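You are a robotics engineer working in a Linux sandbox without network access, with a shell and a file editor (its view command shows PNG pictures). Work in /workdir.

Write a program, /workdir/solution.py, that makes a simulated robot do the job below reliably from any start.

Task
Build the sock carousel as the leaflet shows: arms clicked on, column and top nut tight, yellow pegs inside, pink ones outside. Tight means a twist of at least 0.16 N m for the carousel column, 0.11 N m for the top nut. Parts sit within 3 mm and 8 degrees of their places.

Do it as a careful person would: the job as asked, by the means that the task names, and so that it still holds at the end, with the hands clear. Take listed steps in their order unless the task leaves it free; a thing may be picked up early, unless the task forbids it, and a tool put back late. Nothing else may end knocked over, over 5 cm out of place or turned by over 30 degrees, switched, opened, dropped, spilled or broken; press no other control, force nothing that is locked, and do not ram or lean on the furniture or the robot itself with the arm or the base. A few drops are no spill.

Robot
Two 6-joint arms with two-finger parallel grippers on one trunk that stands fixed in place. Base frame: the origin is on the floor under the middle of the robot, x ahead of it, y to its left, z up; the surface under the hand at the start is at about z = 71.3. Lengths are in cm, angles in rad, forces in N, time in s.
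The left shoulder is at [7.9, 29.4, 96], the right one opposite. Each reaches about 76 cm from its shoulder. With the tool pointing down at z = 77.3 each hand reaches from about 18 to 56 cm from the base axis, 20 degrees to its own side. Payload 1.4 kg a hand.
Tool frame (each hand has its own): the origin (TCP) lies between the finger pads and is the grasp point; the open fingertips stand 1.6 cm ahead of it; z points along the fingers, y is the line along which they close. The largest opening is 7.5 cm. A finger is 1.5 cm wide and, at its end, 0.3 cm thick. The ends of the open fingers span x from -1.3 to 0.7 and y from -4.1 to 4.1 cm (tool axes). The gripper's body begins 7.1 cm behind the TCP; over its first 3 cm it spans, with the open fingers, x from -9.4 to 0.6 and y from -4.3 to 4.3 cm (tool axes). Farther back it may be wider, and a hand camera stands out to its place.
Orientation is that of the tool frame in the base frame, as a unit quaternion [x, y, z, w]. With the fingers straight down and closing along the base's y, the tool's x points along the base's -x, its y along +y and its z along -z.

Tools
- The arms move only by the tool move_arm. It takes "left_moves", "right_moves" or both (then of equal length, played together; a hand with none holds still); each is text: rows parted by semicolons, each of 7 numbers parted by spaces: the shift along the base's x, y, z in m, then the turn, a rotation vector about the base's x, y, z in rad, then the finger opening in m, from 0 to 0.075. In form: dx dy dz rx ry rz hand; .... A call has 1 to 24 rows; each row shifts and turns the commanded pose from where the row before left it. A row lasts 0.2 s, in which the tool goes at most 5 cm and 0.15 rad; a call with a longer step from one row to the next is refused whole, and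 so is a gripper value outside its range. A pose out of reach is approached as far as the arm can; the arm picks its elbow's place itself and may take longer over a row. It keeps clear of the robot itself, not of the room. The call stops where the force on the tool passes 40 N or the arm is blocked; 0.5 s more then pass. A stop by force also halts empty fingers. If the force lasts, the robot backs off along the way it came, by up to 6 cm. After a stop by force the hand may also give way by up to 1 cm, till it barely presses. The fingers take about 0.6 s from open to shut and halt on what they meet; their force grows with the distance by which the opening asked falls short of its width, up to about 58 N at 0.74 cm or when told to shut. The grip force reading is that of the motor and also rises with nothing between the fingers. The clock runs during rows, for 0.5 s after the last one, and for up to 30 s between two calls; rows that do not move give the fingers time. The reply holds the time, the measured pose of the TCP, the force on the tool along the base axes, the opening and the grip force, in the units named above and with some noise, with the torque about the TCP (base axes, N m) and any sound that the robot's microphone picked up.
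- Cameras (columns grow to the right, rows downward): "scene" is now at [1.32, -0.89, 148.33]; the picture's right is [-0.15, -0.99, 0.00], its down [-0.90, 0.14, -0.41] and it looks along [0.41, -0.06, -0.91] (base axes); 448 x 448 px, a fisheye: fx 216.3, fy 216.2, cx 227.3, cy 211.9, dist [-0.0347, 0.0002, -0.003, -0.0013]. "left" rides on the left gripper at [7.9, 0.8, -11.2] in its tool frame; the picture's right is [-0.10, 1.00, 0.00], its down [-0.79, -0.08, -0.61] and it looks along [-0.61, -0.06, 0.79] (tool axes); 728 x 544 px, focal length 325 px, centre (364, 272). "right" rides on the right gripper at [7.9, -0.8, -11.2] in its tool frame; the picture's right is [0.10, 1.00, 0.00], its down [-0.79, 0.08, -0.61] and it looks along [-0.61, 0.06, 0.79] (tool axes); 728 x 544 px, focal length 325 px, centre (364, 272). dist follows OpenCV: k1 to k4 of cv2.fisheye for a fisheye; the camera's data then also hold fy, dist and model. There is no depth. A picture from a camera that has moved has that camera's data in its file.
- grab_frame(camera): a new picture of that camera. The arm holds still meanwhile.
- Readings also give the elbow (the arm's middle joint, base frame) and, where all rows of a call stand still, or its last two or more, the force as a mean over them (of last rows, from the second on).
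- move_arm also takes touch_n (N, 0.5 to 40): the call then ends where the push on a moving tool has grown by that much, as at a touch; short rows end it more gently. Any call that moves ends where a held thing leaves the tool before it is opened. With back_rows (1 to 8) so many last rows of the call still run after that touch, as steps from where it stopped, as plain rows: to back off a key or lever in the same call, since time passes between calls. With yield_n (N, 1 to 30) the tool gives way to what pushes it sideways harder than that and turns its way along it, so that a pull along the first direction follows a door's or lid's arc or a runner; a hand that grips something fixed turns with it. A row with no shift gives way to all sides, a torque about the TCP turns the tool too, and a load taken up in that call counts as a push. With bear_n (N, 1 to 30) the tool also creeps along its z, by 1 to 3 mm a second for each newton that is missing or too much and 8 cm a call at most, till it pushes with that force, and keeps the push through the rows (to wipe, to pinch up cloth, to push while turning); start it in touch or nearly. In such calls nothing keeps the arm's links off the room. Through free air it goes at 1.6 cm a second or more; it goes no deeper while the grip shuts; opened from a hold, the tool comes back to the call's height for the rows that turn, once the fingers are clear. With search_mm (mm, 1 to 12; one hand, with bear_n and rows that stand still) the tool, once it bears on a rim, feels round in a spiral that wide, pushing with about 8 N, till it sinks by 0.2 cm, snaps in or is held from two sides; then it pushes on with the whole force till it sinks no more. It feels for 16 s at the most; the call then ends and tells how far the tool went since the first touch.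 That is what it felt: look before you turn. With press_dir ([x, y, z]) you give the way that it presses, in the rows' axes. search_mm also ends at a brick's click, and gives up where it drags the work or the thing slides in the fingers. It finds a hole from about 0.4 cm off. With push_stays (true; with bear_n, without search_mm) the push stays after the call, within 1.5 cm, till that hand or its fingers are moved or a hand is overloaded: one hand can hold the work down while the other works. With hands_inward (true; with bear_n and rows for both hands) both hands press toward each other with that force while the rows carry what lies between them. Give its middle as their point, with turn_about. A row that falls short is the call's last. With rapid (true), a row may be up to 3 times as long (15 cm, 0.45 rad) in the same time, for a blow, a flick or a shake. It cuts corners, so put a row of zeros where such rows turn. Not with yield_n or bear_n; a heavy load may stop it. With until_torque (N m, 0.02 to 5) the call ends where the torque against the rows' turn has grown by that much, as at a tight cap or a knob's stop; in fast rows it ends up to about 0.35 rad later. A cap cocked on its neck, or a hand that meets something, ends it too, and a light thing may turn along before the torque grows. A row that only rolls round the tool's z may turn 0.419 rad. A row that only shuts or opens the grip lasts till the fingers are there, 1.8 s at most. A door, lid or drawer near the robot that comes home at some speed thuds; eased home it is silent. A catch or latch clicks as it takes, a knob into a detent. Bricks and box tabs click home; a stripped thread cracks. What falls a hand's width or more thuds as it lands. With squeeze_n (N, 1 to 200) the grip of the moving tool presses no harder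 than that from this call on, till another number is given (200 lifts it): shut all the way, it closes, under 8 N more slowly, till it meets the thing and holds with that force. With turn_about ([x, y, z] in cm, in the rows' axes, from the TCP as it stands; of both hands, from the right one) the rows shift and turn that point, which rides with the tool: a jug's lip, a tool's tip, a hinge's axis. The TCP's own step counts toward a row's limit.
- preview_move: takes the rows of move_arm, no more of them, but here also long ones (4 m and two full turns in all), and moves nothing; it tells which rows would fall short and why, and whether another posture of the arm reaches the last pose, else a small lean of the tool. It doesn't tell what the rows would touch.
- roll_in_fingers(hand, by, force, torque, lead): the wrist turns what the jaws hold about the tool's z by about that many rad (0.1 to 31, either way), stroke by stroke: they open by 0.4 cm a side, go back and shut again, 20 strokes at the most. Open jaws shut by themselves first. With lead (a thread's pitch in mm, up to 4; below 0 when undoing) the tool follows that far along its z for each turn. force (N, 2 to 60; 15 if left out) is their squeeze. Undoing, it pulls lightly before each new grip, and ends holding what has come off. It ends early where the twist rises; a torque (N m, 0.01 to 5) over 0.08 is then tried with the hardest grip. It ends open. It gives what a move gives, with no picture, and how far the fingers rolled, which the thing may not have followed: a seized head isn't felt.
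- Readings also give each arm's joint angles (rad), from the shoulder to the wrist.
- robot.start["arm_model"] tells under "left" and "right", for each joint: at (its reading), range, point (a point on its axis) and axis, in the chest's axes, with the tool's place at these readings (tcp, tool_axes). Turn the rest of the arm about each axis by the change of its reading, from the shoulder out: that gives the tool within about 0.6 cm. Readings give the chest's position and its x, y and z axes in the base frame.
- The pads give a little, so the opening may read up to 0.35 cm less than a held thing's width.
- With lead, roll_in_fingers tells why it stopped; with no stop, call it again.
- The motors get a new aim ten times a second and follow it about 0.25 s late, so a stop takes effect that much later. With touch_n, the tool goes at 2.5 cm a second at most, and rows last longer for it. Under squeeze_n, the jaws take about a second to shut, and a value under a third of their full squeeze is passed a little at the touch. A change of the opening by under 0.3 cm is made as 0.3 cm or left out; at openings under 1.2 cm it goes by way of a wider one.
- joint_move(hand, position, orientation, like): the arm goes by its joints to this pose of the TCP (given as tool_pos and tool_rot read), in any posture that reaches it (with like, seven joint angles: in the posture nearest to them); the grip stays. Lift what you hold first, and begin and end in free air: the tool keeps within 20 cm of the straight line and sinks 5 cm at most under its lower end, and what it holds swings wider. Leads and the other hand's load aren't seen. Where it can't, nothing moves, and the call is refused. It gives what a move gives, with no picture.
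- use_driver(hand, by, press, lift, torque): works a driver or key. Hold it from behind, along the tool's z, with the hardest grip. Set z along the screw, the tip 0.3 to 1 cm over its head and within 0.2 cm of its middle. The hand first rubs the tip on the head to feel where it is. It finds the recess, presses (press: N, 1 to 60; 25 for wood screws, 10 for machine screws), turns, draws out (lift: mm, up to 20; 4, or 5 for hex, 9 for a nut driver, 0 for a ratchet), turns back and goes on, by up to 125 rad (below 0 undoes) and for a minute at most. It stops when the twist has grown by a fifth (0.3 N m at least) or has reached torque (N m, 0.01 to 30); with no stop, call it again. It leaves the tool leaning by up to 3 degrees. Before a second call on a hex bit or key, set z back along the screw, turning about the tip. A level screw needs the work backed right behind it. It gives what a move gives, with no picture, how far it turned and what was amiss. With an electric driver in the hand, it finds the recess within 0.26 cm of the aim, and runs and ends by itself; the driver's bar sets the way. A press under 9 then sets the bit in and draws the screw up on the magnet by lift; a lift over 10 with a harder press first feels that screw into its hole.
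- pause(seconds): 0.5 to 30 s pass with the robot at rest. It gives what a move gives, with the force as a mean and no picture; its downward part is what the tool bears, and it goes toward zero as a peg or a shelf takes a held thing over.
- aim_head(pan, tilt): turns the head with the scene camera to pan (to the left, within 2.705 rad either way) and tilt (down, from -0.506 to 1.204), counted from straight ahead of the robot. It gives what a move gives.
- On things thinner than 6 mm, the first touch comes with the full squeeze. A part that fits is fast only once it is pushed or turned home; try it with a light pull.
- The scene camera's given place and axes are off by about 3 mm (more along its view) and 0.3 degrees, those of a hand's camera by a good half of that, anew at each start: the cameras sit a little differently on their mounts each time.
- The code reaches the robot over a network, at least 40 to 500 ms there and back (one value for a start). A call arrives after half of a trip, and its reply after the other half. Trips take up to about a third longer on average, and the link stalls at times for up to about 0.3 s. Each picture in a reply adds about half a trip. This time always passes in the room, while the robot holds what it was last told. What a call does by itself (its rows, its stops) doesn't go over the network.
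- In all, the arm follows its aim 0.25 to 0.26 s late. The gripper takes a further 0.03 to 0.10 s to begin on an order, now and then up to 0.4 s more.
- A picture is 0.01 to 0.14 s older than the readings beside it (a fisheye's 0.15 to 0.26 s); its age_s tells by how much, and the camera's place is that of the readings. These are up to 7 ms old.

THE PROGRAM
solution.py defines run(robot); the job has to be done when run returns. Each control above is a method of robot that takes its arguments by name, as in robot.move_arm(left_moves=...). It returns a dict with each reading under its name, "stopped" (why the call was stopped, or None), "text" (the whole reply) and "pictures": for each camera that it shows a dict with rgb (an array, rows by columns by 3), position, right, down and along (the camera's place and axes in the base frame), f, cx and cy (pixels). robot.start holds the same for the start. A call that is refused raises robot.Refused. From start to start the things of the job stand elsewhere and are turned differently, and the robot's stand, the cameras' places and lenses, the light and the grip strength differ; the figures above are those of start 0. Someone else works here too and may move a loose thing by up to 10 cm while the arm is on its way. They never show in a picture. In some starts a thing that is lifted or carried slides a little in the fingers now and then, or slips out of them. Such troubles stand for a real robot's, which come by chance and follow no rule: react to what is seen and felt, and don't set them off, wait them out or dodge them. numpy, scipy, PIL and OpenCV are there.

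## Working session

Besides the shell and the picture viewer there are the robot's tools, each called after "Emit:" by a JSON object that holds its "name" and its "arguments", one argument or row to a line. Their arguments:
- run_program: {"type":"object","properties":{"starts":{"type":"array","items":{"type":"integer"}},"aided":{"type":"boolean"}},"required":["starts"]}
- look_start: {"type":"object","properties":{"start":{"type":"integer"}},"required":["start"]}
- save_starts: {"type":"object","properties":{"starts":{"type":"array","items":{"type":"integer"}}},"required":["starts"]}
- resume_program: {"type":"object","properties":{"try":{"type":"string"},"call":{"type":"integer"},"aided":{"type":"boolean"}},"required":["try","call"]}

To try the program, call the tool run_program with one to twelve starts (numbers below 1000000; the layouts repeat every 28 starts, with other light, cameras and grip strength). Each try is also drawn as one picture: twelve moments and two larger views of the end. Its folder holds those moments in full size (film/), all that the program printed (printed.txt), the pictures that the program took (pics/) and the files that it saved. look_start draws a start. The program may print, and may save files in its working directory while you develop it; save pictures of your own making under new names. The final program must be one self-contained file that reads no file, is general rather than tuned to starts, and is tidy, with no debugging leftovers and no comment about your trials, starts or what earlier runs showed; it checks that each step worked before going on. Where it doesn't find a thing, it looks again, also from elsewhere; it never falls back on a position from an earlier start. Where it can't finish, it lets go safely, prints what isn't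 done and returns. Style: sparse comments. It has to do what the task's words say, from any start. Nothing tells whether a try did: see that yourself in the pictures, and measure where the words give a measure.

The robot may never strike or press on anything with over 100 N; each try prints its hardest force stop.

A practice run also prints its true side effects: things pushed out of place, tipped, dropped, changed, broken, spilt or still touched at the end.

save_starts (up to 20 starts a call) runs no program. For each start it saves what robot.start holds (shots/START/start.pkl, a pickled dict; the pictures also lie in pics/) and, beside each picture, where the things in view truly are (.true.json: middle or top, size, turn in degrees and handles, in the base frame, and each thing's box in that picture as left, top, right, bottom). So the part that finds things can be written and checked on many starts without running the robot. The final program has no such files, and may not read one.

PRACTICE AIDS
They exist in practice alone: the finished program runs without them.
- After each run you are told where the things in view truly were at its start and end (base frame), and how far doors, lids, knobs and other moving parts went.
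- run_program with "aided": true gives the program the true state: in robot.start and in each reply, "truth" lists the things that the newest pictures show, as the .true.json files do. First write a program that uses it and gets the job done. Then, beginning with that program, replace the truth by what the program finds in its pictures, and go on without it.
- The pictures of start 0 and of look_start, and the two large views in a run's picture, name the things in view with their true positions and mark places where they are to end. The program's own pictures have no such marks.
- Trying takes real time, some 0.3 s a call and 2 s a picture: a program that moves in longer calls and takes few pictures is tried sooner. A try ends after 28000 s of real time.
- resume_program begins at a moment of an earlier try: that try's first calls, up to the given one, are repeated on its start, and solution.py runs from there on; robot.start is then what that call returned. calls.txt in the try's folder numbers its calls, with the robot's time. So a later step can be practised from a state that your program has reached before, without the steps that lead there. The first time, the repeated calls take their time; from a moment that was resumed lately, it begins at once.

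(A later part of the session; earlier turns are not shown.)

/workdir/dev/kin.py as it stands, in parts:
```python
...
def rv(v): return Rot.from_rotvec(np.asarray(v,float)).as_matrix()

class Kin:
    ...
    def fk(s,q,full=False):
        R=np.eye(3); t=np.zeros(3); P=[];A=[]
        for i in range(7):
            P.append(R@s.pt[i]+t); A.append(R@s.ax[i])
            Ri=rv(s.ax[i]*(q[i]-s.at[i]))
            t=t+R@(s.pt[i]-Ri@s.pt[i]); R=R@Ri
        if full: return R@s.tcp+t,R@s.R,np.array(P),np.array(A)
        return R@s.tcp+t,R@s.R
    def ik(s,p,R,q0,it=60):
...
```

View /workdir/dev/a.png

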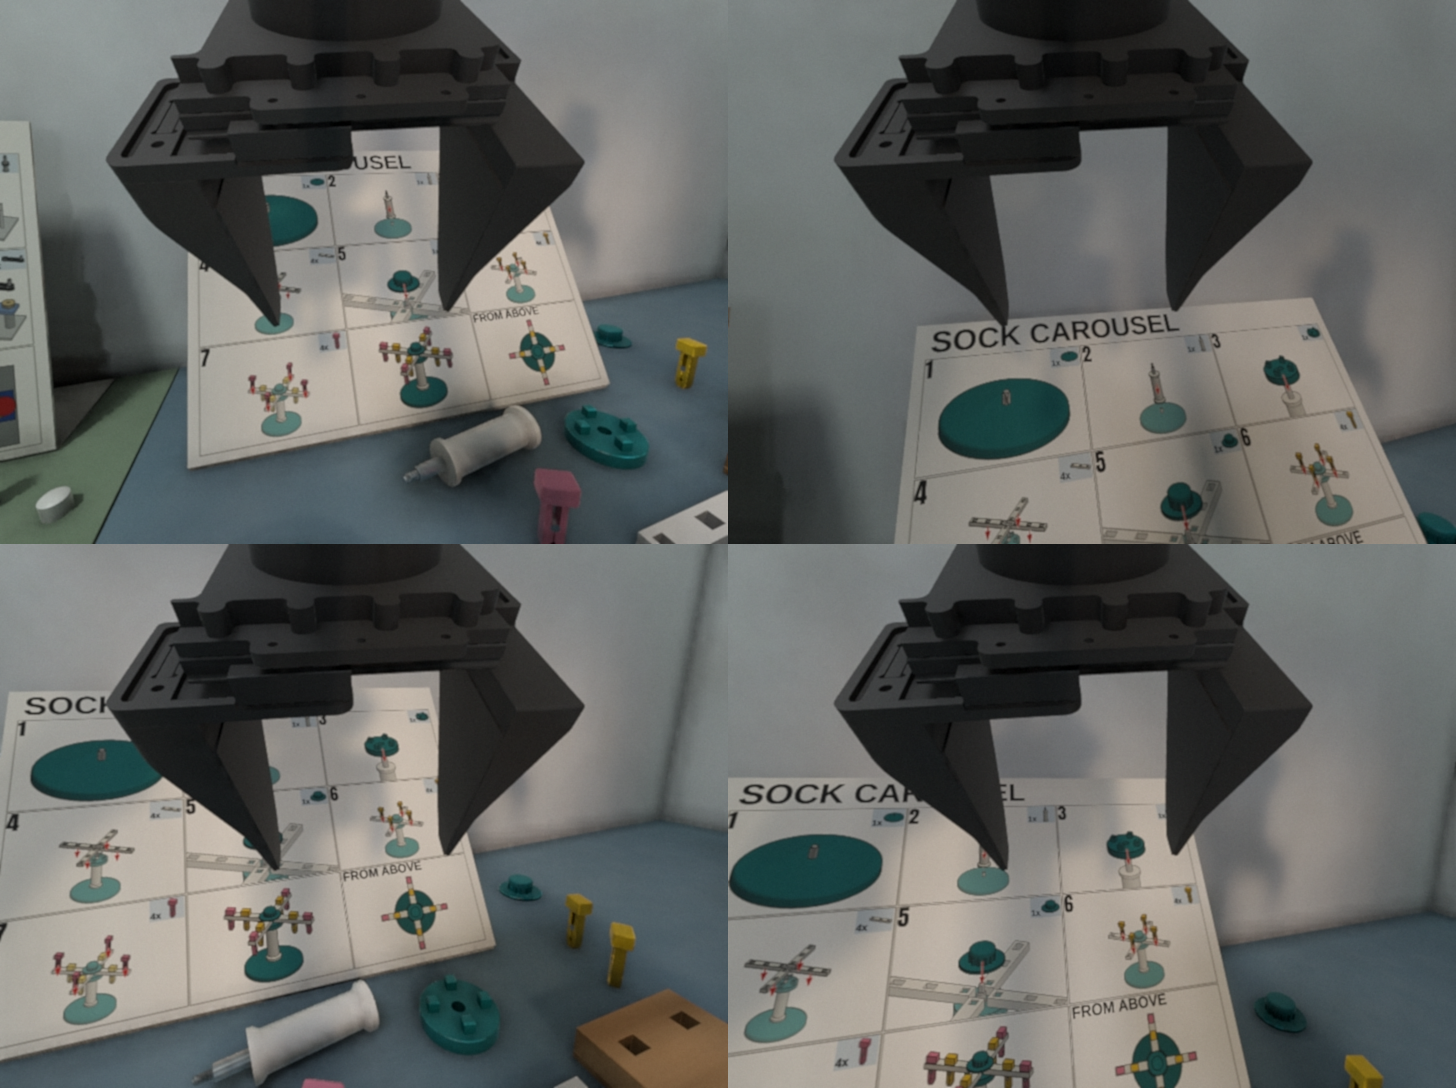

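View /workdir/dev/b.png

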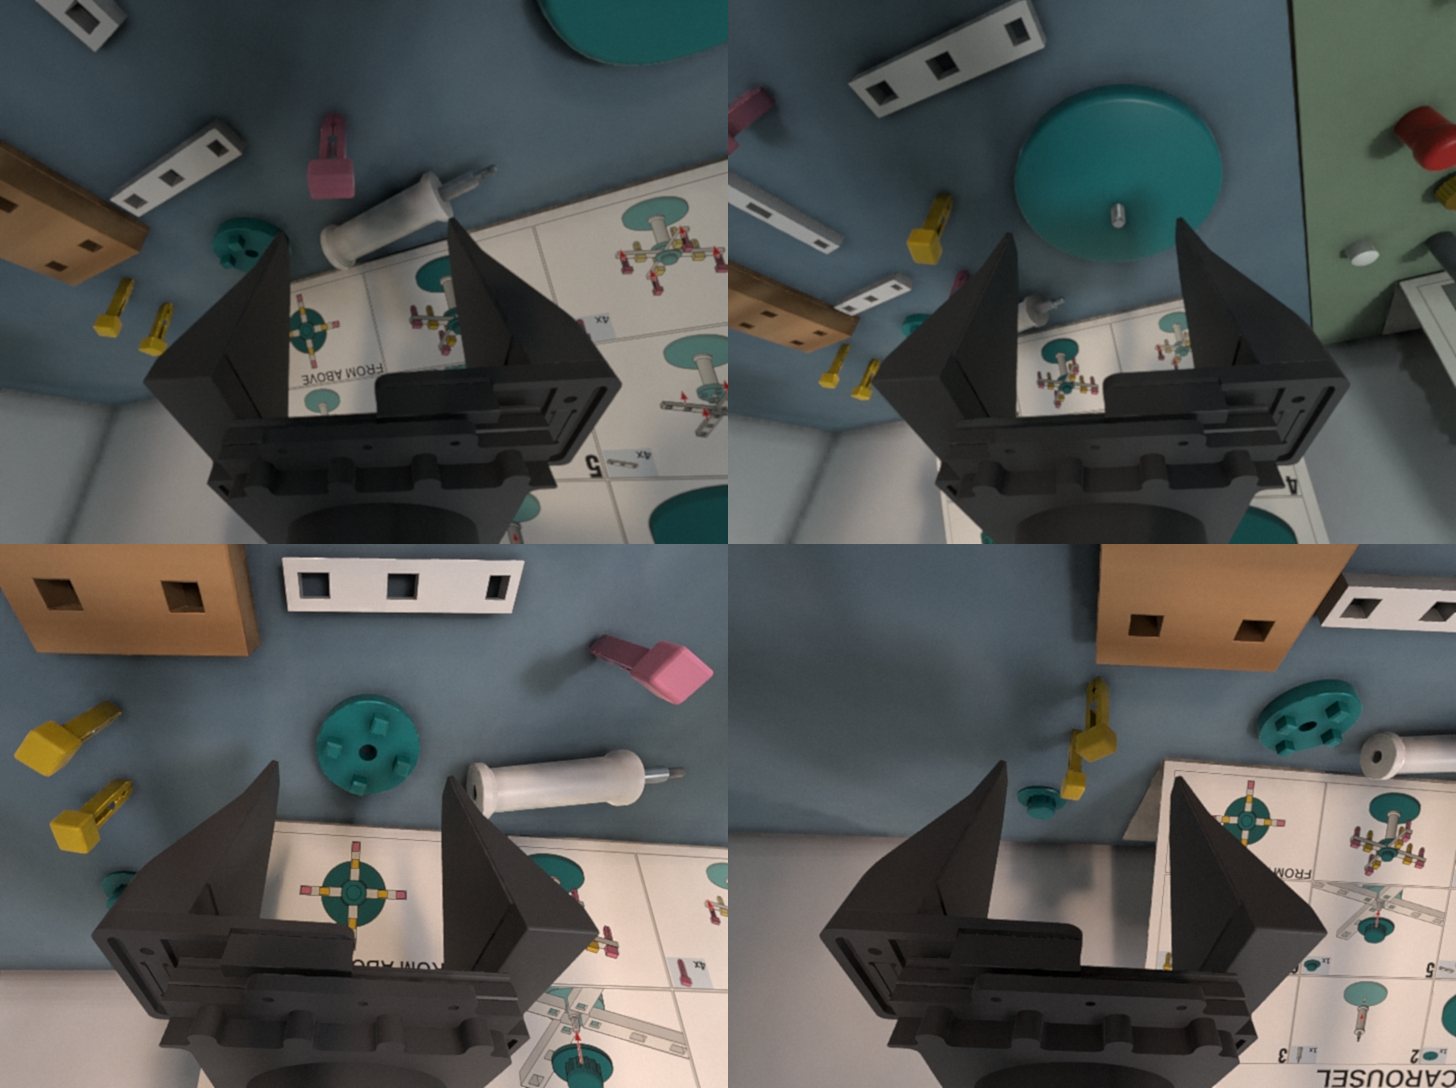

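```bash
cd /workdir; python3 - <<'E'
import cv2,numpy as np
ims=[]
for s in range(2,32):
    im=cv2.imread(f'shots/{s}/pics/000_left.png')
    im=cv2.resize(im[:420],None,fx=0.55,fy=0.55,interpolation=cv2.INTER_AREA)
    cv2.putText(im,str(s),(5,25),0,0.9,(0,255,255),2)
    ims.append(im)
cv2.imwrite('dev/a.png',np.vstack([np.hstack(ims[i*5:i*5+5]) for i in range(6)]))
import json
for s in range(8):
    print(json.load(open(f'shots/{s}/pics/000_left.json'))['f'],json.load(open(f'shots/{s}/pics/000_right.json'))['f'],json.load(open(f'shots/{s}/pics/000_scene.json')))
E
```

```text
325.3 325.3 {'position': [1.32, -0.89, 148.33], 'right': [-0.1496, -0.9888, 0.0], 'down': [-0.9008, 0.1363, -0.4123], 'along': [0.4076, -0.0617, -0.9111], 'f': 216.3, 'cx': 227.3, 'cy': 211.9, 'fy': 216.2, 'dist': [-0.0347, 0.0002, -0.003, -0.0013], 'model': 'fisheye', 'age_s': 0.203}
325.3 325.3 {'position': [1.96, -4.0, 150.19], 'right': [-0.5204, -0.8539, 0.0], 'down': [-0.6553, 0.3994, -0.6412], 'along': [0.5475, -0.3337, -0.7674], 'f': 216.3, 'cx': 227.3, 'cy': 211.9, 'fy': 216.2, 'dist': [-0.0347, 0.0002, -0.003, -0.0013], 'model': 'fisheye', 'age_s': 0.217}
325.3 325.3 {'position': [0.77, -1.54, 148.01], 'right': [-0.2758, -0.9612, 0.0], 'down': [-0.8959, 0.257, -0.3624], 'along': [0.3483, -0.0999, -0.932], 'f': 216.3, 'cx': 227.3, 'cy': 211.9, 'fy': 216.2, 'dist': [-0.0347, 0.0002, -0.003, -0.0013], 'model': 'fisheye', 'age_s': 0.217}
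325.3 325.3 {'position': [0.21, -2.84, 148.02], 'right': [-0.5078, -0.8614, 0.0], 'down': [-0.8029, 0.4733, -0.3624], 'along': [0.3122, -0.184, -0.932], 'f': 216.3, 'cx': 227.3, 'cy': 211.9, 'fy': 216.2, 'dist': [-0.0347, 0.0002, -0.003, -0.0013], 'model': 'fisheye', 'age_s': 0.199}
325.3 325.3 {'position': [3.01, 1.34, 150.25], 'right': [0.1726, -0.985, 0.0], 'down': [-0.7514, -0.1317, -0.6466], 'along': [0.6369, 0.1116, -0.7628], 'f': 216.3, 'cx': 227.3, 'cy': 211.9, 'fy': 216.2, 'dist': [-0.0347, 0.0002, -0.003, -0.0013], 'model': 'fisheye', 'age_s': 0.213}
325.3 325.3 {'position': [-0.07, -5.01, 149.05], 'right': [-0.7416, -0.6708, 0.0], 'down': [-0.5764, 0.6372, -0.5117], 'along': [0.3432, -0.3795, -0.8592], 'f': 216.3, 'cx': 227.3, 'cy': 211.9, 'fy': 216.2, 'dist': [-0.0347, 0.0002, -0.003, -0.0013], 'model': 'fisheye', 'age_s': 0.175}
325.3 325.3 {'position': [2.87, 0.58, 149.92], 'right': [0.0767, -0.9971, 0.0], 'down': [-0.7878, -0.0606, -0.6129], 'along': [0.6111, 0.047, -0.7901], 'f': 216.3, 'cx': 227.3, 'cy': 211.9, 'fy': 216.2, 'dist': [-0.0347, 0.0002, -0.003, -0.0013], 'model': 'fisheye', 'age_s': 0.245}
325.3 325.3 {'position': [0.92, -2.75, 148.49], 'right': [-0.4465, -0.8948, 0.0], 'down': [-0.8055, 0.4019, -0.4355], 'along': [0.3897, -0.1944, -0.9002], 'f': 216.3, 'cx': 227.3, 'cy': 211.9, 'fy': 216.2, 'dist': [-0.0347, 0.0002, -0.003, -0.0013], 'model': 'fisheye', 'age_s': 0.213}
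```

View /workdir/dev/a.png

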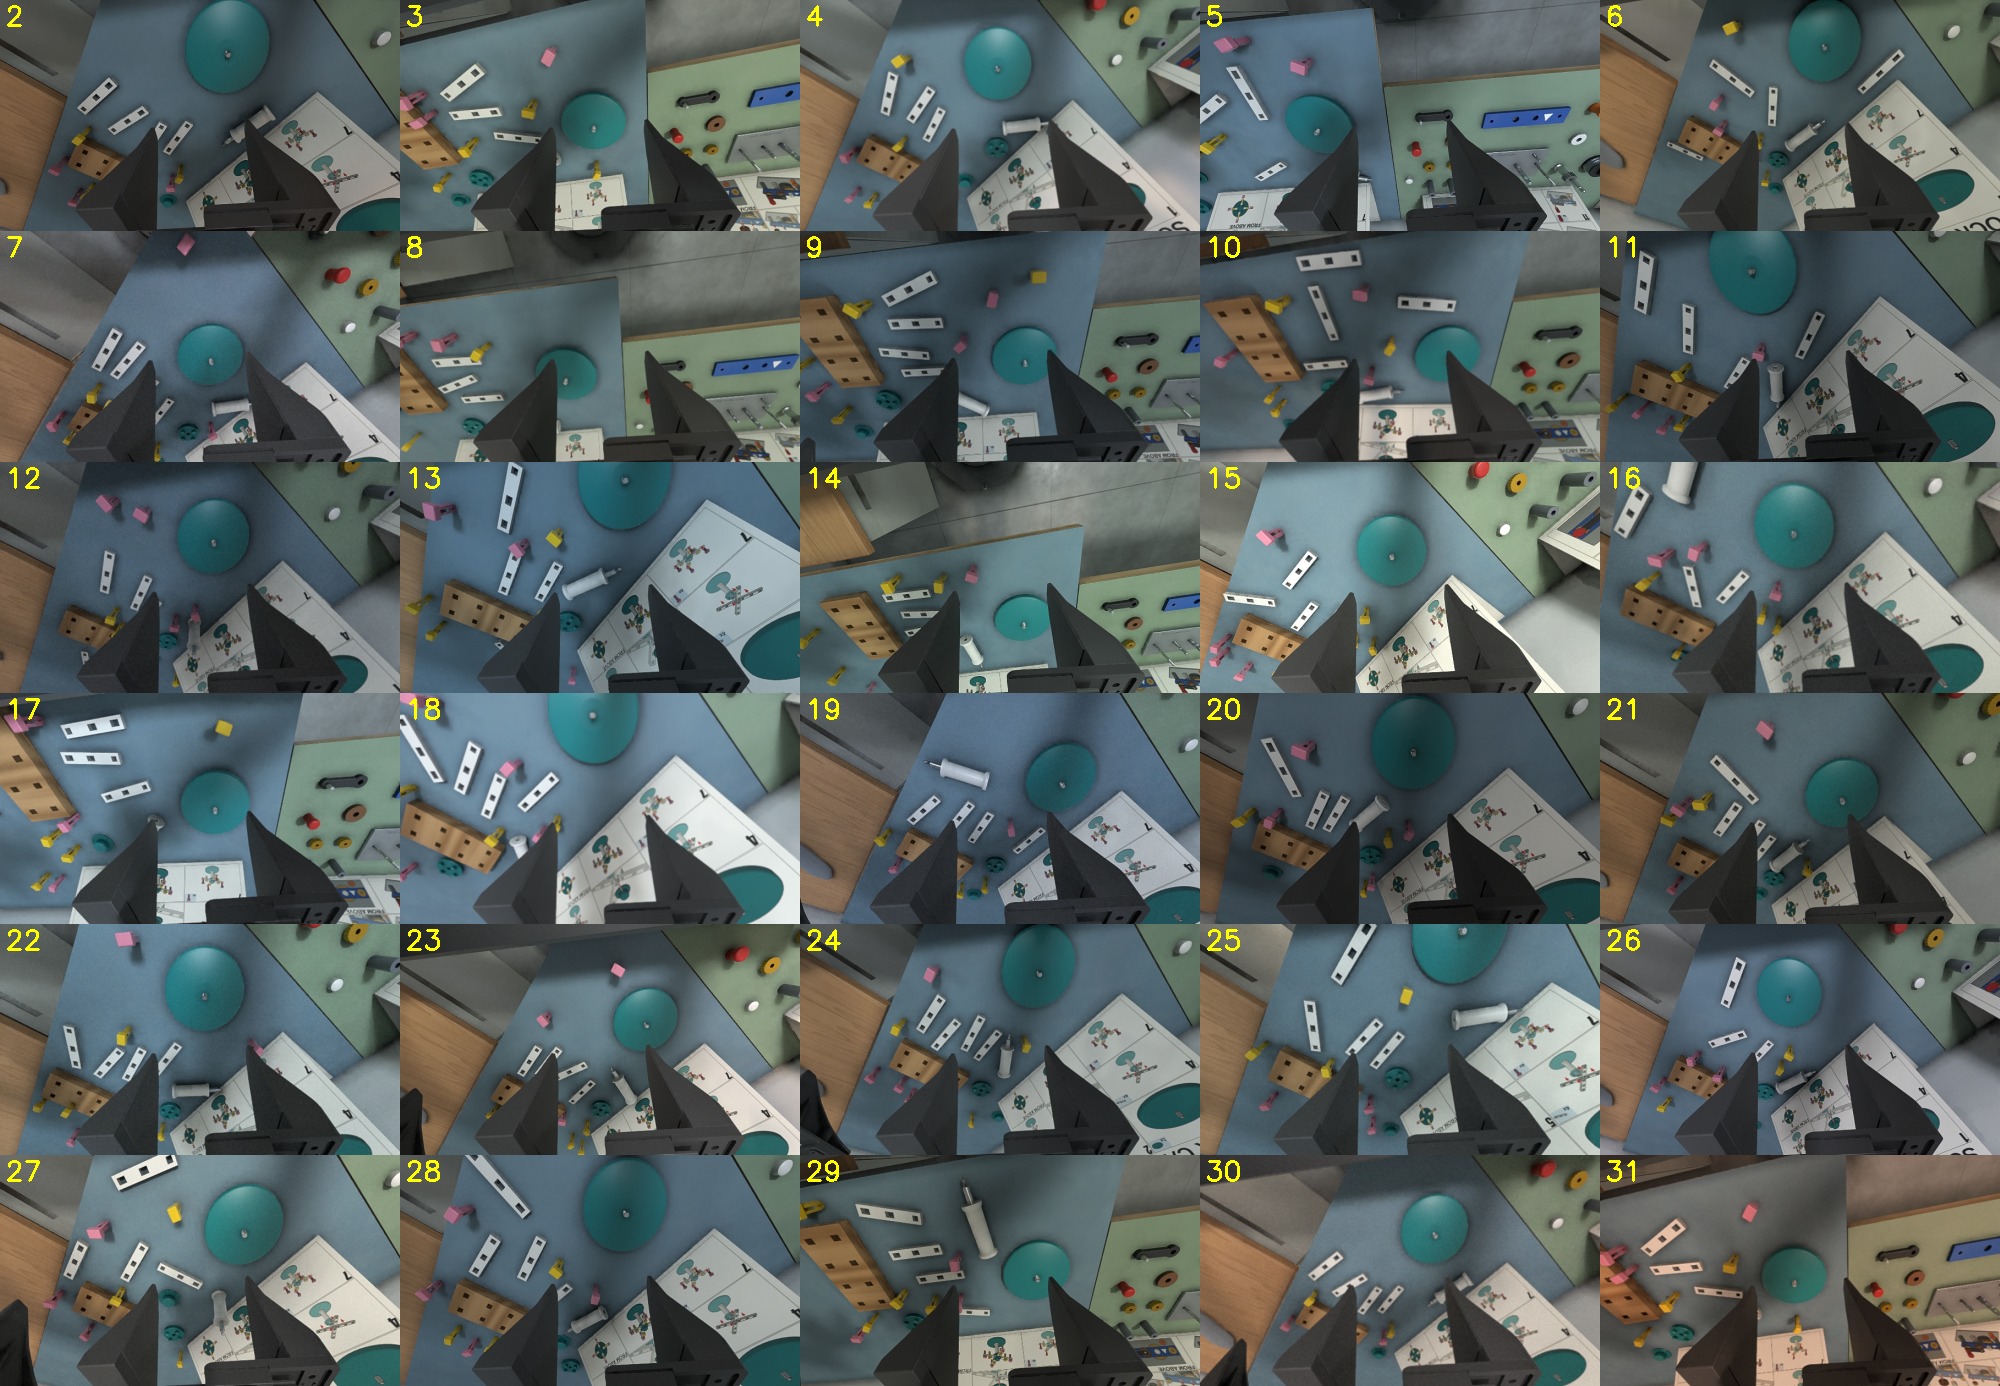

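```bash
cd /workdir; cat > dev/base.py <<'E'
import pickle,time
def toolR(az,tilt,roll=0.0):
    R0=np.diag([-1.0,1,-1])
    return rv([0,0,az])@rv([0,-tilt,0])@R0@rv([0,0,roll])

class Dev:
    def __init__(s,robot):
        s.robot=robot; s.r=robot.start; s.log=[]
        s.K={h:Kin(robot.start['arm_model'][h],np.array([0,0,96.0])) for h in('left','right')}
        s.cmd={h:s.pose(h) for h in s.K}
        s.qc={h:np.array(s.r[h+'_joint angles']) for h in s.K}
        s.w={h:0.075 for h in s.K}
        s.log.append(dict(kind='start',r={k:v for k,v in robot.start.items()}))
    def pose(s,h):
        return np.array(s.r[h+'_tool_pos']),Rot.from_quat(s.r[h+'_tool_rot']).as_matrix()
    def q(s,h): return np.array(s.r[h+'_joint angles'])
    def call(s,name,tag='',**kw):
        r=getattr(s.robot,name)(**kw)
        if 'time_s' in r: s.r=r
        s.log.append(dict(kind=name,kw=kw,tag=tag,r=dict(r),state={k:v for k,v in s.r.items() if k not in('pictures',)},cmd=dict(s.cmd),qc=dict(s.qc)))
        return r
    def go(s,h,p,R,w=None,tag='',step=3.0,hold=0,**kw):
        if w is not None: s.w[h]=w
        p=np.array(p,float)
        q,e=s.K[h].ik(p,R,s.qc[h])
        if e>0.05:
            print('UNREACHABLE',h,p,e); return None
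        p0,R0=s.cmd[h]
        d=(p-p0)/100; v=Rot.from_matrix(R@R0.T).as_rotvec()
        n=int(max(np.linalg.norm(d)*100/step,np.linalg.norm(v)/0.12))+1
        row=' '.join('%.6f'%x for x in np.r_[d/n,v/n,s.w[h]])
        rows=[row]*n+['0 0 0 0 0 0 %.5f'%s.w[h]]*hold
        s.cmd[h]=(p,R); s.qc[h]=q
        while rows:
            r=s.call('move_arm',tag,**{h+'_moves':';'.join(rows[:24])},**kw); rows=rows[24:]
            if r['stopped']: print('STOP',r['stopped']); break
        return r
    def goq(s,h,q,**kw):
        p,R=s.K[h].fk(q); return s.go(h,p,R,**kw)
    def snap(s,h,tag=''):
        return s.call('grab_frame',tag,camera=h)
    def save(s):
        pickle.dump(s.log,open('log.pkl','wb'))
E
cat > dev/explore2.py <<'E'
def run(robot):
    D=Dev(robot)
    h='right'
    D.go(h,[40,-25,90],toolR(0.1,0))
    q0=D.qc[h].copy()
    for j,amp,n in ((0,0.04,10),(1,0.04,10),(3,0.04,10),(4,0.12,10),(5,0.12,10),(6,0.12,10)):
        seq=list(np.linspace(0,amp,n+1)[1:])+list(np.linspace(amp,-amp,2*n+1)[1:])+list(np.linspace(-amp,0,n+1)[1:])
        for i,a in enumerate(seq):
            q=q0.copy(); q[j]+=a
            D.goq(h,q,tag='j%d'%j)
            if i in (9,19,29,39): D.snap(h,'j%d'%j)
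    D.call('pause',seconds=2)
    D.call('pause',seconds=5)
    D.save()
E
cat dev/kin.py dev/base.py dev/explore2.py > solution.py
```

```text
(no output)
```

Emit:
{"name": "run_program", "arguments": {
  "starts": [9],
  "aided": true
}}

```text
start 9: the program ran to its end; ended at 257 s after 267 calls; force stops 0; side effects: none; picture: runs/005_start9/film.png
truly, at the start (base frame, cm): weighted carousel foot middle [38.4, 6.6, 75.8], turned -110.0 degrees; carousel hub middle [47.4, -26.9, 75.1], turned -98.0 degrees; carousel arm middle [23.8, -11.9, 74.5], turned -73.0 degrees; carousel arm middle [29.3, -12.9, 74.5], turned -93.0 degrees; carousel arm middle [35.2, -17.5, 74.5], turned -100.0 degrees; carousel arm middle [39.9, -15.0, 74.5], turned -92.0 degrees; yellow sock peg middle [49.3, -38.6, 76.6], turned -94.0 degrees; yellow sock peg middle [34.9, -37.9, 76.6], turned -95.0 degrees; yellow sock peg middle [25.4, -19.9, 76.6], turned 44.0 degrees; yellow sock peg middle [23.4, 8.4, 76.6], turned -92.0 degrees; pink sock peg middle [25.8, 1.7, 76.6], turned -21.0 degrees; pink sock peg middle [31.8, -43.0, 76.6], turned -9.0 degrees; pink sock peg middle [32.8, -4.8, 76.6], turned 124.0 degrees; pink sock peg middle [41.5, -39.0, 76.6], turned 180.0 degrees; carousel column middle [48.6, -7.7, 75.6], turned -127.0 degrees; top nut middle [59.0, -40.3, 75.0], turned 29.0 degrees
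truly, at the end (base frame, cm): weighted carousel foot middle [38.4, 6.6, 75.8], turned -110.0 degrees; carousel hub middle [47.4, -26.9, 75.1], turned -98.0 degrees; carousel arm middle [23.8, -11.9, 74.5], turned -73.0 degrees; carousel arm middle [29.3, -12.9, 74.5], turned -93.0 degrees; carousel arm middle [35.2, -17.5, 74.5], turned -100.0 degrees; carousel arm middle [39.9, -15.0, 74.5], turned -92.0 degrees; yellow sock peg middle [49.3, -38.6, 76.6], turned -94.0 degrees; yellow sock peg middle [34.9, -37.9, 76.6], turned -95.0 degrees; yellow sock peg middle [25.4, -19.9, 76.6], turned 44.0 degrees; yellow sock peg middle [23.4, 8.4, 76.6], turned -92.0 degrees; pink sock peg middle [25.8, 1.7, 76.6], turned -21.0 degrees; pink sock peg middle [32.8, -4.8, 76.6], turned 124.0 degrees; pink sock peg middle [41.5, -39.0, 76.6], turned 180.0 degrees; carousel column middle [48.6, -7.7, 75.6], turned -127.0 degrees; top nut middle [59.0, -40.3, 75.0], turned 29.0 degrees; peg block middle [32.5, -29.5, 75.2], turned -90.0 degrees
```

```bash
cd /workdir; ls runs/*9/ 
```

```text
calls.txt
film
film.png
log.pkl
pics
printed.txt
solution.py
```

```bash
cd /workdir; cat > dev/an1.py <<'E'
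import pickle,numpy as np,sys
sys.path.insert(0,'dev')
from kin import *
np.set_printoptions(precision=3,suppress=True,linewidth=200)
L=pickle.load(open('runs/005_start9/log.pkl','rb'))
h='right'
K=Kin(L[0]['r']['arm_model'][h],np.array([0,0,96.]))
for e in L[1:]:
    if e['kind']=='grab_frame': continue
    r=e['r']; q=np.array(r[h+'_joint angles']); qc=e['qc'][h]
    p,R=K.fk(q)
    print(e['tag'],(qc[[0,1,3,4,5,6]]),((q-qc)[[0,1,3,4,5,6]]*1000).round().astype(int),(np.array(r[h+'_tool_pos'])-p).round(2),np.array(r[h+'_wrist_force']),np.array(r[h+'_torque']))
E
python3 dev/an1.py | awk 'NR<=3 || (NR<125 && NR%2==0) || (NR>=125 && NR%2==0)'
```

```text
 [0.141 0.477 1.55  1.114 1.571 0.041] [  4 -13  16  15  -9  17] [ 0.01 -0.01  0.03] [-4.3 -0.1 -0.7] [ 0.02  0.05 -0.04]
j0 [0.145 0.477 1.55  1.114 1.571 0.041] [  2 -13  12   7  -7   8] [-0.04 -0.01 -0.03] [-3.6  0.2 -0.3] [0.05 0.07 0.02]
j0 [0.149 0.477 1.55  1.114 1.571 0.041] [ -1 -13  12   7  -9   8] [-0.04 -0.02 -0.04] [-4.3 -0.6 -0.6] [ 0.04  0.05 -0.02]
j0 [0.153 0.477 1.55  1.114 1.571 0.041] [ -5 -13  12   7  -9   8] [-0.01 -0.01 -0.01] [-3.3  0.1 -0.7] [ 0.04 -0.02 -0.02]
j0 [0.161 0.477 1.55  1.114 1.571 0.041] [ -6 -13  12   7  -9   6] [-0.   -0.04 -0.01] [-3.7 -1.1 -1.3] [ 0.03  0.02 -0.05]
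j0 [0.169 0.477 1.55  1.114 1.571 0.041] [ -5 -13  12   7  -9   6] [ 0.   -0.02 -0.01] [-4.6 -0.3 -0.7] [ 0.01  0.   -0.03]
j0 [0.177 0.477 1.55  1.114 1.571 0.041] [ -8 -13   9   7  -9   6] [ 0.01 -0.02 -0.01] [-4.3 -1.5 -0.4] [0.01 0.01 0.  ]
j0 [0.177 0.477 1.55  1.114 1.571 0.041] [ -2 -13   9   5  -9   6] [ 0.04 -0.05  0.02] [-1.3 -0.9  0.3] [0.   0.04 0.01]
j0 [0.169 0.477 1.55  1.114 1.571 0.041] [  2 -13   9   5  -7   6] [-0.02  0.01  0.01] [-4.4 -0.9 -0.1] [0.08 0.02 0.03]
j0 [0.161 0.477 1.55  1.114 1.571 0.041] [  7 -13   9   1  -7   4] [-0.02 -0.   -0.01] [-1.9 -0.4 -0.1] [ 0.    0.02 -0.02]
j0 [0.153 0.477 1.55  1.114 1.571 0.041] [  4 -13   9   3  -7   4] [-0.05  0.02 -0.01] [-3.6  0.8 -0.6] [ 0.08 -0.03 -0.03]
j0 [0.145 0.477 1.55  1.114 1.571 0.041] [  9 -13   9   3  -5   4] [-0.02 -0.01 -0.01] [-4.6 -0.2 -0.3] [ 0.06  0.01 -0.02]
j0 [0.137 0.477 1.55  1.114 1.571 0.041] [  3 -13  10   3  -7   3] [ 0.02 -0.02  0.02] [-3.1  0.4 -0.7] [ 0.02  0.02 -0.02]
j0 [0.129 0.477 1.55  1.114 1.571 0.041] [  5 -13   7   3  -7   1] [-0.01 -0.01  0.02] [-4.6  0.4 -0.9] [ 0.03 -0.03  0.01]
j0 [0.121 0.477 1.55  1.114 1.571 0.041] [  5 -13   7   3  -7   1] [-0.02 -0.03 -0.  ] [-3.4  0.5 -0.6] [ 0.01 -0.01  0.  ]
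j0 [0.113 0.477 1.55  1.114 1.571 0.041] [  6 -13   7   3  -7   1] [-0.02 -0.05 -0.  ] [-4.2 -0.4 -1.3] [0.05 0.01 0.01]
j0 [0.105 0.477 1.55  1.114 1.571 0.041] [  7 -11   7   3  -5   1] [0.03 0.03 0.04] [-4.5  0.   0. ] [ 0.04 -0.03 -0.02]
j0 [0.105 0.477 1.55  1.114 1.571 0.041] [  1 -11   7   3  -5   1] [0.06 0.03 0.04] [-3.3  0.1 -0.7] [ 0.03 -0.02  0.04]
j0 [0.113 0.477 1.55  1.114 1.571 0.041] [ -3 -11   7   3  -5   1] [0.04 0.   0.02] [-3.8 -0.4 -0.9] [0.02 0.03 0.  ]
j0 [0.121 0.477 1.55  1.114 1.571 0.041] [ -6 -11   5   3  -7   1] [-0.02  0.01  0.  ] [-4.9 -0.4 -1.1] [ 0.02 -0.04 -0.01]
j0 [0.129 0.477 1.55  1.114 1.571 0.041] [ -5 -11   5   3  -7   1] [-0. -0.  0.] [-3.2 -1.2  0.3] [ 0.03 -0.03  0.  ]
j0 [0.137 0.477 1.55  1.114 1.571 0.041] [ -6 -11   5   3  -7   1] [-0.02 -0.04  0.  ] [-3.1 -1.1 -0.5] [ 0.   -0.02  0.04]
j1 [0.141 0.481 1.55  1.114 1.571 0.041] [ -5 -15   5   3  -7   1] [ 0.01 -0.01  0.  ] [-2.4 -1.3  0.2] [0.02 0.06 0.04]
j1 [0.141 0.489 1.55  1.114 1.571 0.041] [ -5 -14   5   3  -7   1] [-0.01 -0.02 -0.03] [-3.6 -0.6 -0.4] [ 0.05 -0.06 -0.01]
j1 [0.141 0.497 1.55  1.114 1.571 0.041] [ -5 -22   5   1  -7   1] [-0.02  0.02 -0.04] [-2.  -1.3  1.4] [ 0.02  0.03 -0.04]
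j1 [0.141 0.505 1.55  1.114 1.571 0.041] [ -5 -20   5   1  -7   1] [-0.03  0.01 -0.02] [-1.9 -1.9  0.7] [ 0.01  0.03 -0.01]
j1 [0.141 0.513 1.55  1.114 1.571 0.041] [ -5 -17   7   3  -7   1] [ 0.04  0.02 -0.01] [-2.8  0.3 -0.2] [ 0.02 -0.01  0.  ]
j1 [0.141 0.513 1.55  1.114 1.571 0.041] [-5 -7  7  3 -7  1] [0.04 0.03 0.02] [-2.7 -1.9 -0.2] [ 0.01 -0.01  0.  ]
j1 [0.141 0.505 1.55  1.114 1.571 0.041] [-5 -1  7  3 -7  1] [ 0.02  0.01 -0.02] [-2.3 -1.  -0.9] [ 0.02  0.01 -0.02]
j1 [0.141 0.497 1.55  1.114 1.571 0.041] [-5  7  3  1 -7  1] [ 0.01  0.01 -0.01] [ 2.6 -0.3  0.1] [0.06 0.04 0.  ]
j1 [0.141 0.489 1.55  1.114 1.571 0.041] [-5 15  3  3 -7  1] [ 0.02  0.03 -0.01] [-1.3 -0.4 -1. ] [ 0.07 -0.03 -0.03]
j1 [0.141 0.481 1.55  1.114 1.571 0.041] [-5 22  2  1 -7  1] [-0.02  0.02 -0.02] [ 2.3  0.1 -0.5] [ 0.03  0.04 -0.02]
j1 [0.141 0.473 1.55  1.114 1.571 0.041] [-5 30  2  5 -7  1] [ 0.02 -0.01 -0.02] [ 0.4 -0.8 -1.9] [ 0.06 -0.02 -0.03]
j1 [0.141 0.465 1.55  1.114 1.571 0.041] [-5 24  2  3 -7  1] [0.02 0.01 0.02] [ 1.9  0.  -1.7] [ 0.04 -0.03 -0.03]
j1 [0.141 0.457 1.55  1.114 1.571 0.041] [-5 32  2  5 -7  1] [0.05 0.03 0.02] [ 1.8 -0.1 -0.7] [ 0.02 -0.02 -0.01]
j1 [0.141 0.449 1.55  1.114 1.571 0.041] [-5 26  2  3 -5  1] [0.04 0.03 0.01] [ 3.  -0.7 -1.5] [0.03 0.01 0.01]
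j1 [0.141 0.441 1.55  1.114 1.571 0.041] [-5 18  0  1 -5  1] [-0.04  0.02  0.  ] [ 4.2  0.4 -0.4] [ 0.03  0.04 -0.02]
j1 [0.141 0.441 1.55  1.114 1.571 0.041] [-5 18  0  1 -5  1] [-0.04  0.01  0.02] [ 3.1 -0.3 -0.1] [0.06 0.01 0.01]
j1 [0.141 0.449 1.55  1.114 1.571 0.041] [-5 10  0  0 -5  1] [-0.02  0.01 -0.01] [3.7 0.8 0.7] [0.04 0.02 0.  ]
j1 [0.141 0.457 1.55  1.114 1.571 0.041] [-5  4  2  0 -5  1] [0.02 0.03 0.08] [2.7 0.4 0.5] [ 0.04  0.02 -0.05]
j1 [0.141 0.465 1.55  1.114 1.571 0.041] [-5 -4  2  1 -7  1] [0.01 0.01 0.03] [-1.3 -1.4 -0.3] [ 0.05  0.03 -0.06]
j1 [0.141 0.473 1.55  1.114 1.571 0.041] [ -5 -12   2   0  -7   1] [0.03 0.02 0.01] [ 0.9 -0.4  0. ] [ 0.02  0.05 -0.03]
j3 [0.141 0.477 1.554 1.114 1.571 0.041] [ -5 -14  -2   0  -7   1] [0.02 0.03 0.01] [-0.6  0.1  1.6] [0.03 0.02 0.  ]
j3 [0.141 0.477 1.562 1.114 1.571 0.041] [ -5 -14 -10   0  -7   1] [-0.01  0.01  0.  ] [ 0.4 -1.1  1.5] [-0.04  0.01 -0.03]
j3 [0.141 0.477 1.57  1.114 1.571 0.041] [ -5 -14 -13   0  -7   1] [-0.02  0.02 -0.  ] [-0.1  0.1  1.7] [0.02 0.03 0.  ]
j3 [0.141 0.477 1.578 1.114 1.571 0.041] [ -5 -14  -7   0  -7   1] [-0.01  0.02  0.01] [ 0.2 -0.9  1.2] [ 0.    0.02 -0.01]
j3 [0.141 0.477 1.586 1.114 1.571 0.041] [ -5 -14  -6   1  -7   1] [ 0.    0.03 -0.  ] [ 0.7 -0.4  0.9] [0.03 0.01 0.  ]
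j3 [0.141 0.477 1.586 1.114 1.571 0.041] [ -5 -14  -1   1  -7   1] [-0.05  0.    0.01] [-2.6 -0.4  0.3] [ 0.    0.01 -0.02]
j3 [0.141 0.477 1.578 1.114 1.571 0.041] [ -5 -14   7   1  -7   1] [-0.04  0.    0.02] [-3.5 -0.6  0.1] [ 0.   -0.03  0.  ]
j3 [0.141 0.477 1.57  1.114 1.571 0.041] [ -5 -13  11   1  -7   1] [ 0.02 -0.   -0.01] [-1.9 -1.6 -0.7] [-0.01  0.02 -0.02]
j3 [0.141 0.477 1.562 1.114 1.571 0.041] [ -5 -13  14   1  -7   1] [0.03 0.03 0.01] [-4.7 -1.  -0.4] [ 0.03 -0.02 -0.03]
j3 [0.141 0.477 1.554 1.114 1.571 0.041] [ -5 -13  15   1  -7   1] [0.02 0.   0.01] [-3.4 -0.7 -1.3] [ 0.02  0.   -0.02]
j3 [0.141 0.477 1.546 1.114 1.571 0.041] [ -5 -13  11   0  -7   1] [-0.03 -0.   -0.01] [-4.  -1.2 -1.2] [ 0.01  0.02 -0.01]
j3 [0.141 0.477 1.538 1.114 1.571 0.041] [ -5 -13  14   0  -7   1] [-0.01 -0.01 -0.  ] [-4.5 -0.9 -1.6] [0.02 0.01 0.  ]
j3 [0.141 0.477 1.53  1.114 1.571 0.041] [ -5 -13  11   0  -7   1] [ 0.05  0.01 -0.  ] [-1.  -0.9  0.7] [ 0.03  0.02 -0.04]
j3 [0.141 0.477 1.522 1.114 1.571 0.041] [ -5 -13  10   0  -7   1] [ 0.02  0.01 -0.  ] [-4.1 -2.4 -0.4] [ 0.01  0.   -0.01]
j3 [0.141 0.477 1.514 1.114 1.571 0.041] [ -5 -13   8   1  -5   1] [-0.01  0.03 -0.03] [-4.6 -1.3 -1.2] [ 0.06 -0.04  0.03]
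j3 [0.141 0.477 1.514 1.114 1.571 0.041] [ -5 -13   8   0  -5   1] [ 0.    0.01 -0.04] [-3.8 -0.3 -0.1] [ 0.05 -0.02  0.01]
j3 [0.141 0.477 1.522 1.114 1.571 0.041] [ -5 -13   0   0  -5   1] [ 0.03  0.02 -0.02] [ 1.1 -0.1  1. ] [ 0.01  0.01 -0.03]
j3 [0.141 0.477 1.53  1.114 1.571 0.041] [ -5 -13  -8   0  -5   1] [ 0.01  0.02 -0.04] [-0.9 -0.1  0.7] [ 0.02  0.04 -0.02]
j3 [0.141 0.477 1.538 1.114 1.571 0.041] [ -5 -11  -7   0  -7   1] [-0.01  0.01  0.02] [-1.  -0.4  1. ] [0.04 0.05 0.  ]
j3 [0.141 0.477 1.546 1.114 1.571 0.041] [ -5 -13  -7   0  -7   1] [ 0.   -0.   -0.02] [0.9 0.2 1.1] [ 0.   -0.01 -0.02]
j4 [0.141 0.477 1.55  1.126 1.571 0.041] [ -5 -11  -5  -9  -7   1] [-0.    0.    0.05] [-1.3 -0.2  0.6] [ 0.02 -0.07 -0.06]
j4 [0.141 0.477 1.55  1.15  1.571 0.041] [ -5 -11  -5 -10  -7   1] [0.05 0.02 0.03] [-0.4 -0.4  0.2] [ 0.03 -0.04 -0.02]
j4 [0.141 0.477 1.55  1.174 1.571 0.041] [ -5 -11  -5 -12  -7   1] [0.03 0.01 0.04] [-0.5  0.6  0.1] [ 0.02 -0.02 -0.02]
j4 [0.141 0.477 1.55  1.198 1.571 0.041] [ -5 -11  -5 -15  -7   1] [0.02 0.02 0.02] [ 0.4 -0.1  1.6] [ 0.02 -0.03  0.  ]
j4 [0.141 0.477 1.55  1.222 1.571 0.041] [ -3 -11  -5 -11  -7   1] [ 0.04 -0.03  0.02] [-0.7  0.2  0.5] [ 0.07 -0.01  0.01]
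j4 [0.141 0.477 1.55  1.222 1.571 0.041] [ -5 -11  -5   0  -7   1] [-0.02  0.03  0.02] [-1.9 -0.3 -0.1] [0.03 0.01 0.  ]
j4 [0.141 0.477 1.55  1.198 1.571 0.041] [ -5 -11  -5  12  -7   1] [0.04 0.02 0.  ] [ 0.2 -0.5  1.3] [ 0.01 -0.01 -0.03]
j4 [0.141 0.477 1.55  1.174 1.571 0.041] [ -5 -11  -5  16  -7   1] [-0.04 -0.    0.02] [-3.  -0.8 -0.5] [ 0.    0.02 -0.04]
j4 [0.141 0.477 1.55  1.15  1.571 0.041] [ -3 -11  -5   9  -7   1] [ 0.03 -0.04  0.  ] [-0.1  0.6  1.6] [ 0.01  0.04 -0.03]
j4 [0.141 0.477 1.55  1.126 1.571 0.041] [ -5 -11  -5  15  -7   1] [-0.02  0.01  0.01] [-2.2 -0.2  0.8] [-0.01  0.05 -0.01]
j4 [0.141 0.477 1.55  1.102 1.571 0.041] [ -5 -11  -5  15  -5   1] [0.02 0.06 0.03] [-1.6 -0.5  0.7] [ 0.    0.03 -0.02]
j4 [0.141 0.477 1.55  1.078 1.571 0.041] [ -5 -11  -5  15  -5   1] [0.02 0.07 0.01] [-2.2 -0.9  0.4] [ 0.01  0.03 -0.02]
j4 [0.141 0.477 1.55  1.054 1.571 0.041] [ -5 -11  -5  14  -5   1] [0.02 0.05 0.01] [-2.7 -0.9  0. ] [-0.01  0.04  0.02]
j4 [0.141 0.477 1.55  1.03  1.571 0.041] [ -5 -11  -5  15  -5   3] [0.02 0.   0.02] [-1.4  0.4  0.8] [ 0.06  0.02 -0.02]
j4 [0.141 0.477 1.55  1.006 1.571 0.041] [ -5 -11  -5  15  -5   1] [0.03 0.02 0.03] [-1.5  0.4  0.9] [ 0.04  0.05 -0.04]
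j4 [0.141 0.477 1.55  1.006 1.571 0.041] [ -5 -11  -5   1  -5   1] [0.02 0.01 0.04] [ 0.1 -0.1  0.8] [-0.03  0.02  0.01]
j4 [0.141 0.477 1.55  1.03  1.571 0.041] [ -5 -11  -4 -16  -5   1] [0.02 0.04 0.04] [0.2 0.  0.6] [ 0.   -0.03  0.01]
j4 [0.141 0.477 1.55  1.054 1.571 0.041] [ -5 -11  -5 -14  -5   1] [-0.03  0.03 -0.  ] [-0.2 -0.6  0.1] [ 0.02 -0.01  0.02]
j4 [0.141 0.477 1.55  1.078 1.571 0.041] [ -5 -11  -4 -15  -7   1] [-0.01 -0.    0.03] [-0.3 -1.3  0.7] [ 0.04 -0.06 -0.04]
j4 [0.141 0.477 1.55  1.102 1.571 0.041] [ -5 -11  -5  -9  -5   1] [-0.01  0.04 -0.01] [-1.  -1.2  0.4] [ 0.05 -0.03 -0.02]
j5 [0.141 0.477 1.55  1.114 1.583 0.041] [ -5 -11  -4 -11 -16   1] [0.   0.01 0.02] [-0.1 -0.1  1.7] [0.08 0.   0.01]
j5 [0.141 0.477 1.55  1.114 1.607 0.041] [ -3 -11  -5  -6 -14   1] [ 0.   -0.05 -0.01] [-1.1 -0.7  0.3] [ 0.05  0.01 -0.03]
j5 [0.141 0.477 1.55  1.114 1.631 0.041] [ -5 -11  -5  -4 -17   1] [ 0.02 -0.02 -0.01] [-1.2 -0.7 -0.4] [ 0.05 -0.03 -0.05]
j5 [0.141 0.477 1.55  1.114 1.655 0.041] [ -5 -11  -5  -4 -16   1] [-0.03 -0.   -0.  ] [-0.9 -0.3  0.4] [ 0.06 -0.04 -0.01]
j5 [0.141 0.477 1.55  1.114 1.679 0.041] [ -5 -11  -5  -4 -19   1] [ 0.02  0.01 -0.  ] [-0.9  0.   0.5] [ 0.07 -0.01 -0.02]
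j5 [0.141 0.477 1.55  1.114 1.679 0.041] [ -5 -11  -5  -6  -3   1] [-0.03  0.02  0.01] [ 1.  -0.6  0.1] [ 0.04  0.02 -0.01]
j5 [0.141 0.477 1.55  1.114 1.655 0.041] [ -3 -11  -5  -6  12   1] [-0.03 -0.02 -0.01] [0.3 0.4 0.5] [-0.04  0.01  0.02]
j5 [0.141 0.477 1.55  1.114 1.631 0.041] [ -5 -11  -5  -4  13   1] [-0.02  0.06 -0.01] [-3.6 -1.4 -0.9] [-0.02 -0.04 -0.05]
j5 [0.141 0.477 1.55  1.114 1.607 0.041] [ -3 -11  -5  -6  14   1] [ 0.   -0.03 -0.02] [ 0.3 -0.3  0.9] [-0.04 -0.03  0.03]
j5 [0.141 0.477 1.55  1.114 1.583 0.041] [ -3 -11  -5  -6  16   1] [-0.01 -0.03  0.01] [ 1.4 -0.1  0.7] [ 0.   -0.03  0.  ]
j5 [0.141 0.477 1.55  1.114 1.559 0.041] [ -3 -11  -4  -4  14   3] [ 0.03 -0.05 -0.  ] [-2.4 -0.3 -0.1] [-0.06 -0.03  0.03]
j5 [0.141 0.477 1.55  1.114 1.535 0.041] [ -3 -11  -4  -6  13   1] [ 0.01 -0.02  0.01] [-0.5 -1.1  0.7] [-0.05 -0.03 -0.02]
j5 [0.141 0.477 1.55  1.114 1.511 0.041] [ -3 -11  -4  -4  14   1] [-0.   -0.02  0.01] [-2.1 -0.5 -0.1] [-0.06 -0.03  0.  ]
j5 [0.141 0.477 1.55  1.114 1.487 0.041] [ -3 -11  -4   0  16   3] [ 0.02 -0.    0.01] [-1.4 -0.5  0.5] [-0.06  0.    0.03]
j5 [0.141 0.477 1.55  1.114 1.463 0.041] [ -3 -11  -4  -2  19   3] [-0.01  0.01  0.03] [-0.3 -0.9  1. ] [-0.06 -0.01  0.01]
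j5 [0.141 0.477 1.55  1.114 1.463 0.041] [ -3 -11  -4  -2   3   3] [ 0.01 -0.04 -0.  ] [-2.5  0.1  1.2] [-0.05 -0.02  0.  ]
j5 [0.141 0.477 1.55  1.114 1.487 0.041] [ -3 -11  -4  -2 -12   3] [-0.01 -0.03  0.02] [-1.7 -0.7  0.3] [ 0.04  0.   -0.01]
j5 [0.141 0.477 1.55  1.114 1.511 0.041] [ -3 -11  -4   0 -15   1] [ 0.03 -0.01  0.01] [-1.3  0.4  1. ] [ 0.02  0.02 -0.01]
j5 [0.141 0.477 1.55  1.114 1.535 0.041] [ -3 -11  -4  -2 -15   1] [ 0.02 -0.02  0.01] [-0.1 -0.6  0.8] [ 0.07  0.   -0.04]
j5 [0.141 0.477 1.55  1.114 1.559 0.041] [ -3 -11  -4  -2 -14   1] [-0.   -0.02  0.03] [0.5 0.4 1.1] [0.05 0.06 0.01]
j6 [0.141 0.477 1.55  1.114 1.571 0.053] [ -5 -11  -4   0 -11  -9] [0.03 0.   0.04] [-1.8 -1.  -0.3] [ 0.02 -0.01  0.05]
j6 [0.141 0.477 1.55  1.114 1.571 0.077] [ -5 -11  -4   0  -9 -11] [0.03 0.02 0.01] [-0.2 -0.6  0.1] [0.04 0.01 0.04]
j6 [0.141 0.477 1.55  1.114 1.571 0.101] [ -3 -11  -4   0 -11 -10] [ 0.02 -0.05  0.  ] [-1.7 -0.3 -0.4] [ 0.04 -0.03  0.06]
j6 [0.141 0.477 1.55  1.114 1.571 0.125] [ -5 -11  -4   0 -11 -13] [ 0.04 -0.02  0.  ] [-2.  -0.3  1. ] [0.05 0.01 0.02]
j6 [0.141 0.477 1.55  1.114 1.571 0.149] [ -5 -11  -4   0 -11 -15] [0.02 0.03 0.  ] [-1.9 -0.1  0.3] [0.05 0.   0.06]
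j6 [0.141 0.477 1.55  1.114 1.571 0.149] [ -3 -11  -5   0  -9  -1] [ 0.01 -0.02 -0.02] [-0.2 -0.4  0.1] [ 0.06 -0.01  0.03]
j6 [0.141 0.477 1.55  1.114 1.571 0.125] [ -3 -11  -4   0  -9  11] [ 0.02 -0.02 -0.01] [-1.5 -0.6 -0.5] [ 0.   -0.02  0.  ]
j6 [0.141 0.477 1.55  1.114 1.571 0.101] [ -5 -11  -4   0  -9   9] [ 0.01  0.02 -0.01] [-2.4  0.1 -0.2] [ 0.01 -0.04 -0.04]
j6 [0.141 0.477 1.55  1.114 1.571 0.077] [ -5 -11  -4   0  -9  10] [0.01 0.03 0.03] [-2.4 -1.1  0.7] [ 0.04 -0.04 -0.03]
j6 [0.141 0.477 1.55  1.114 1.571 0.053] [ -3 -11  -4   0  -9  10] [ 0.02 -0.01  0.02] [-1.5  0.   0.4] [ 0.02 -0.01 -0.04]
j6 [0.141 0.477 1.55  1.114 1.571 0.029] [ -3 -11  -4   0  -9   9] [ 0.03 -0.02  0.02] [-1.4 -0.8  1.2] [ 0.06 -0.01 -0.04]
j6 [0.141 0.477 1.55  1.114 1.571 0.005] [ -3 -11  -4   0  -9   9] [ 0.   -0.03 -0.01] [-3.1 -0.9 -0.1] [ 0.04 -0.01 -0.04]
j6 [ 0.141  0.477  1.55   1.114  1.571 -0.019] [ -3 -11  -4   0  -9  12] [ 0.02 -0.03 -0.  ] [-1.6 -0.4  0.1] [-0.01 -0.04 -0.02]
j6 [ 0.141  0.477  1.55   1.114  1.571 -0.043] [-3 -9 -4  0 -9 12] [ 0.03 -0.05  0.02] [-3.  -0.2 -0.8] [ 0.02 -0.02 -0.04]
j6 [ 0.141  0.477  1.55   1.114  1.571 -0.067] [-3 -9 -4  0 -7 11] [ 0.01 -0.    0.05] [-1.  -0.5  1.1] [ 0.04 -0.02  0.  ]
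j6 [ 0.141  0.477  1.55   1.114  1.571 -0.067] [-3 -9 -4  1 -9 -3] [ 0.03 -0.03  0.03] [-3.3 -0.8  0.3] [ 0.04 -0.02  0.02]
j6 [ 0.141  0.477  1.55   1.114  1.571 -0.043] [ -3  -9  -4   0  -9 -13] [ 0.02 -0.05  0.04] [-2.2 -0.1 -0.6] [0.02 0.01 0.07]
j6 [ 0.141  0.477  1.55   1.114  1.571 -0.019] [ -3  -9  -4   0  -9 -14] [ 0.02 -0.06  0.04] [-0.7 -0.3  0.3] [ 0.05 -0.01  0.02]
j6 [0.141 0.477 1.55  1.114 1.571 0.005] [ -5  -9  -4   1  -9 -15] [0.02 0.02 0.02] [-3.5 -1.1  0.1] [ 0.02 -0.07  0.03]
j6 [0.141 0.477 1.55  1.114 1.571 0.029] [ -3  -9  -4   0  -9 -13] [ 0.01 -0.04  0.04] [-2.5 -0.2  0. ] [ 0.08 -0.01  0.03]
 [0.141 0.477 1.55  1.114 1.571 0.041] [ -3  -9  -4   0  -9 -13] [ 0.02 -0.04  0.02] [-1.  -0.1  0.9] [ 0.03 -0.02  0.06]
```

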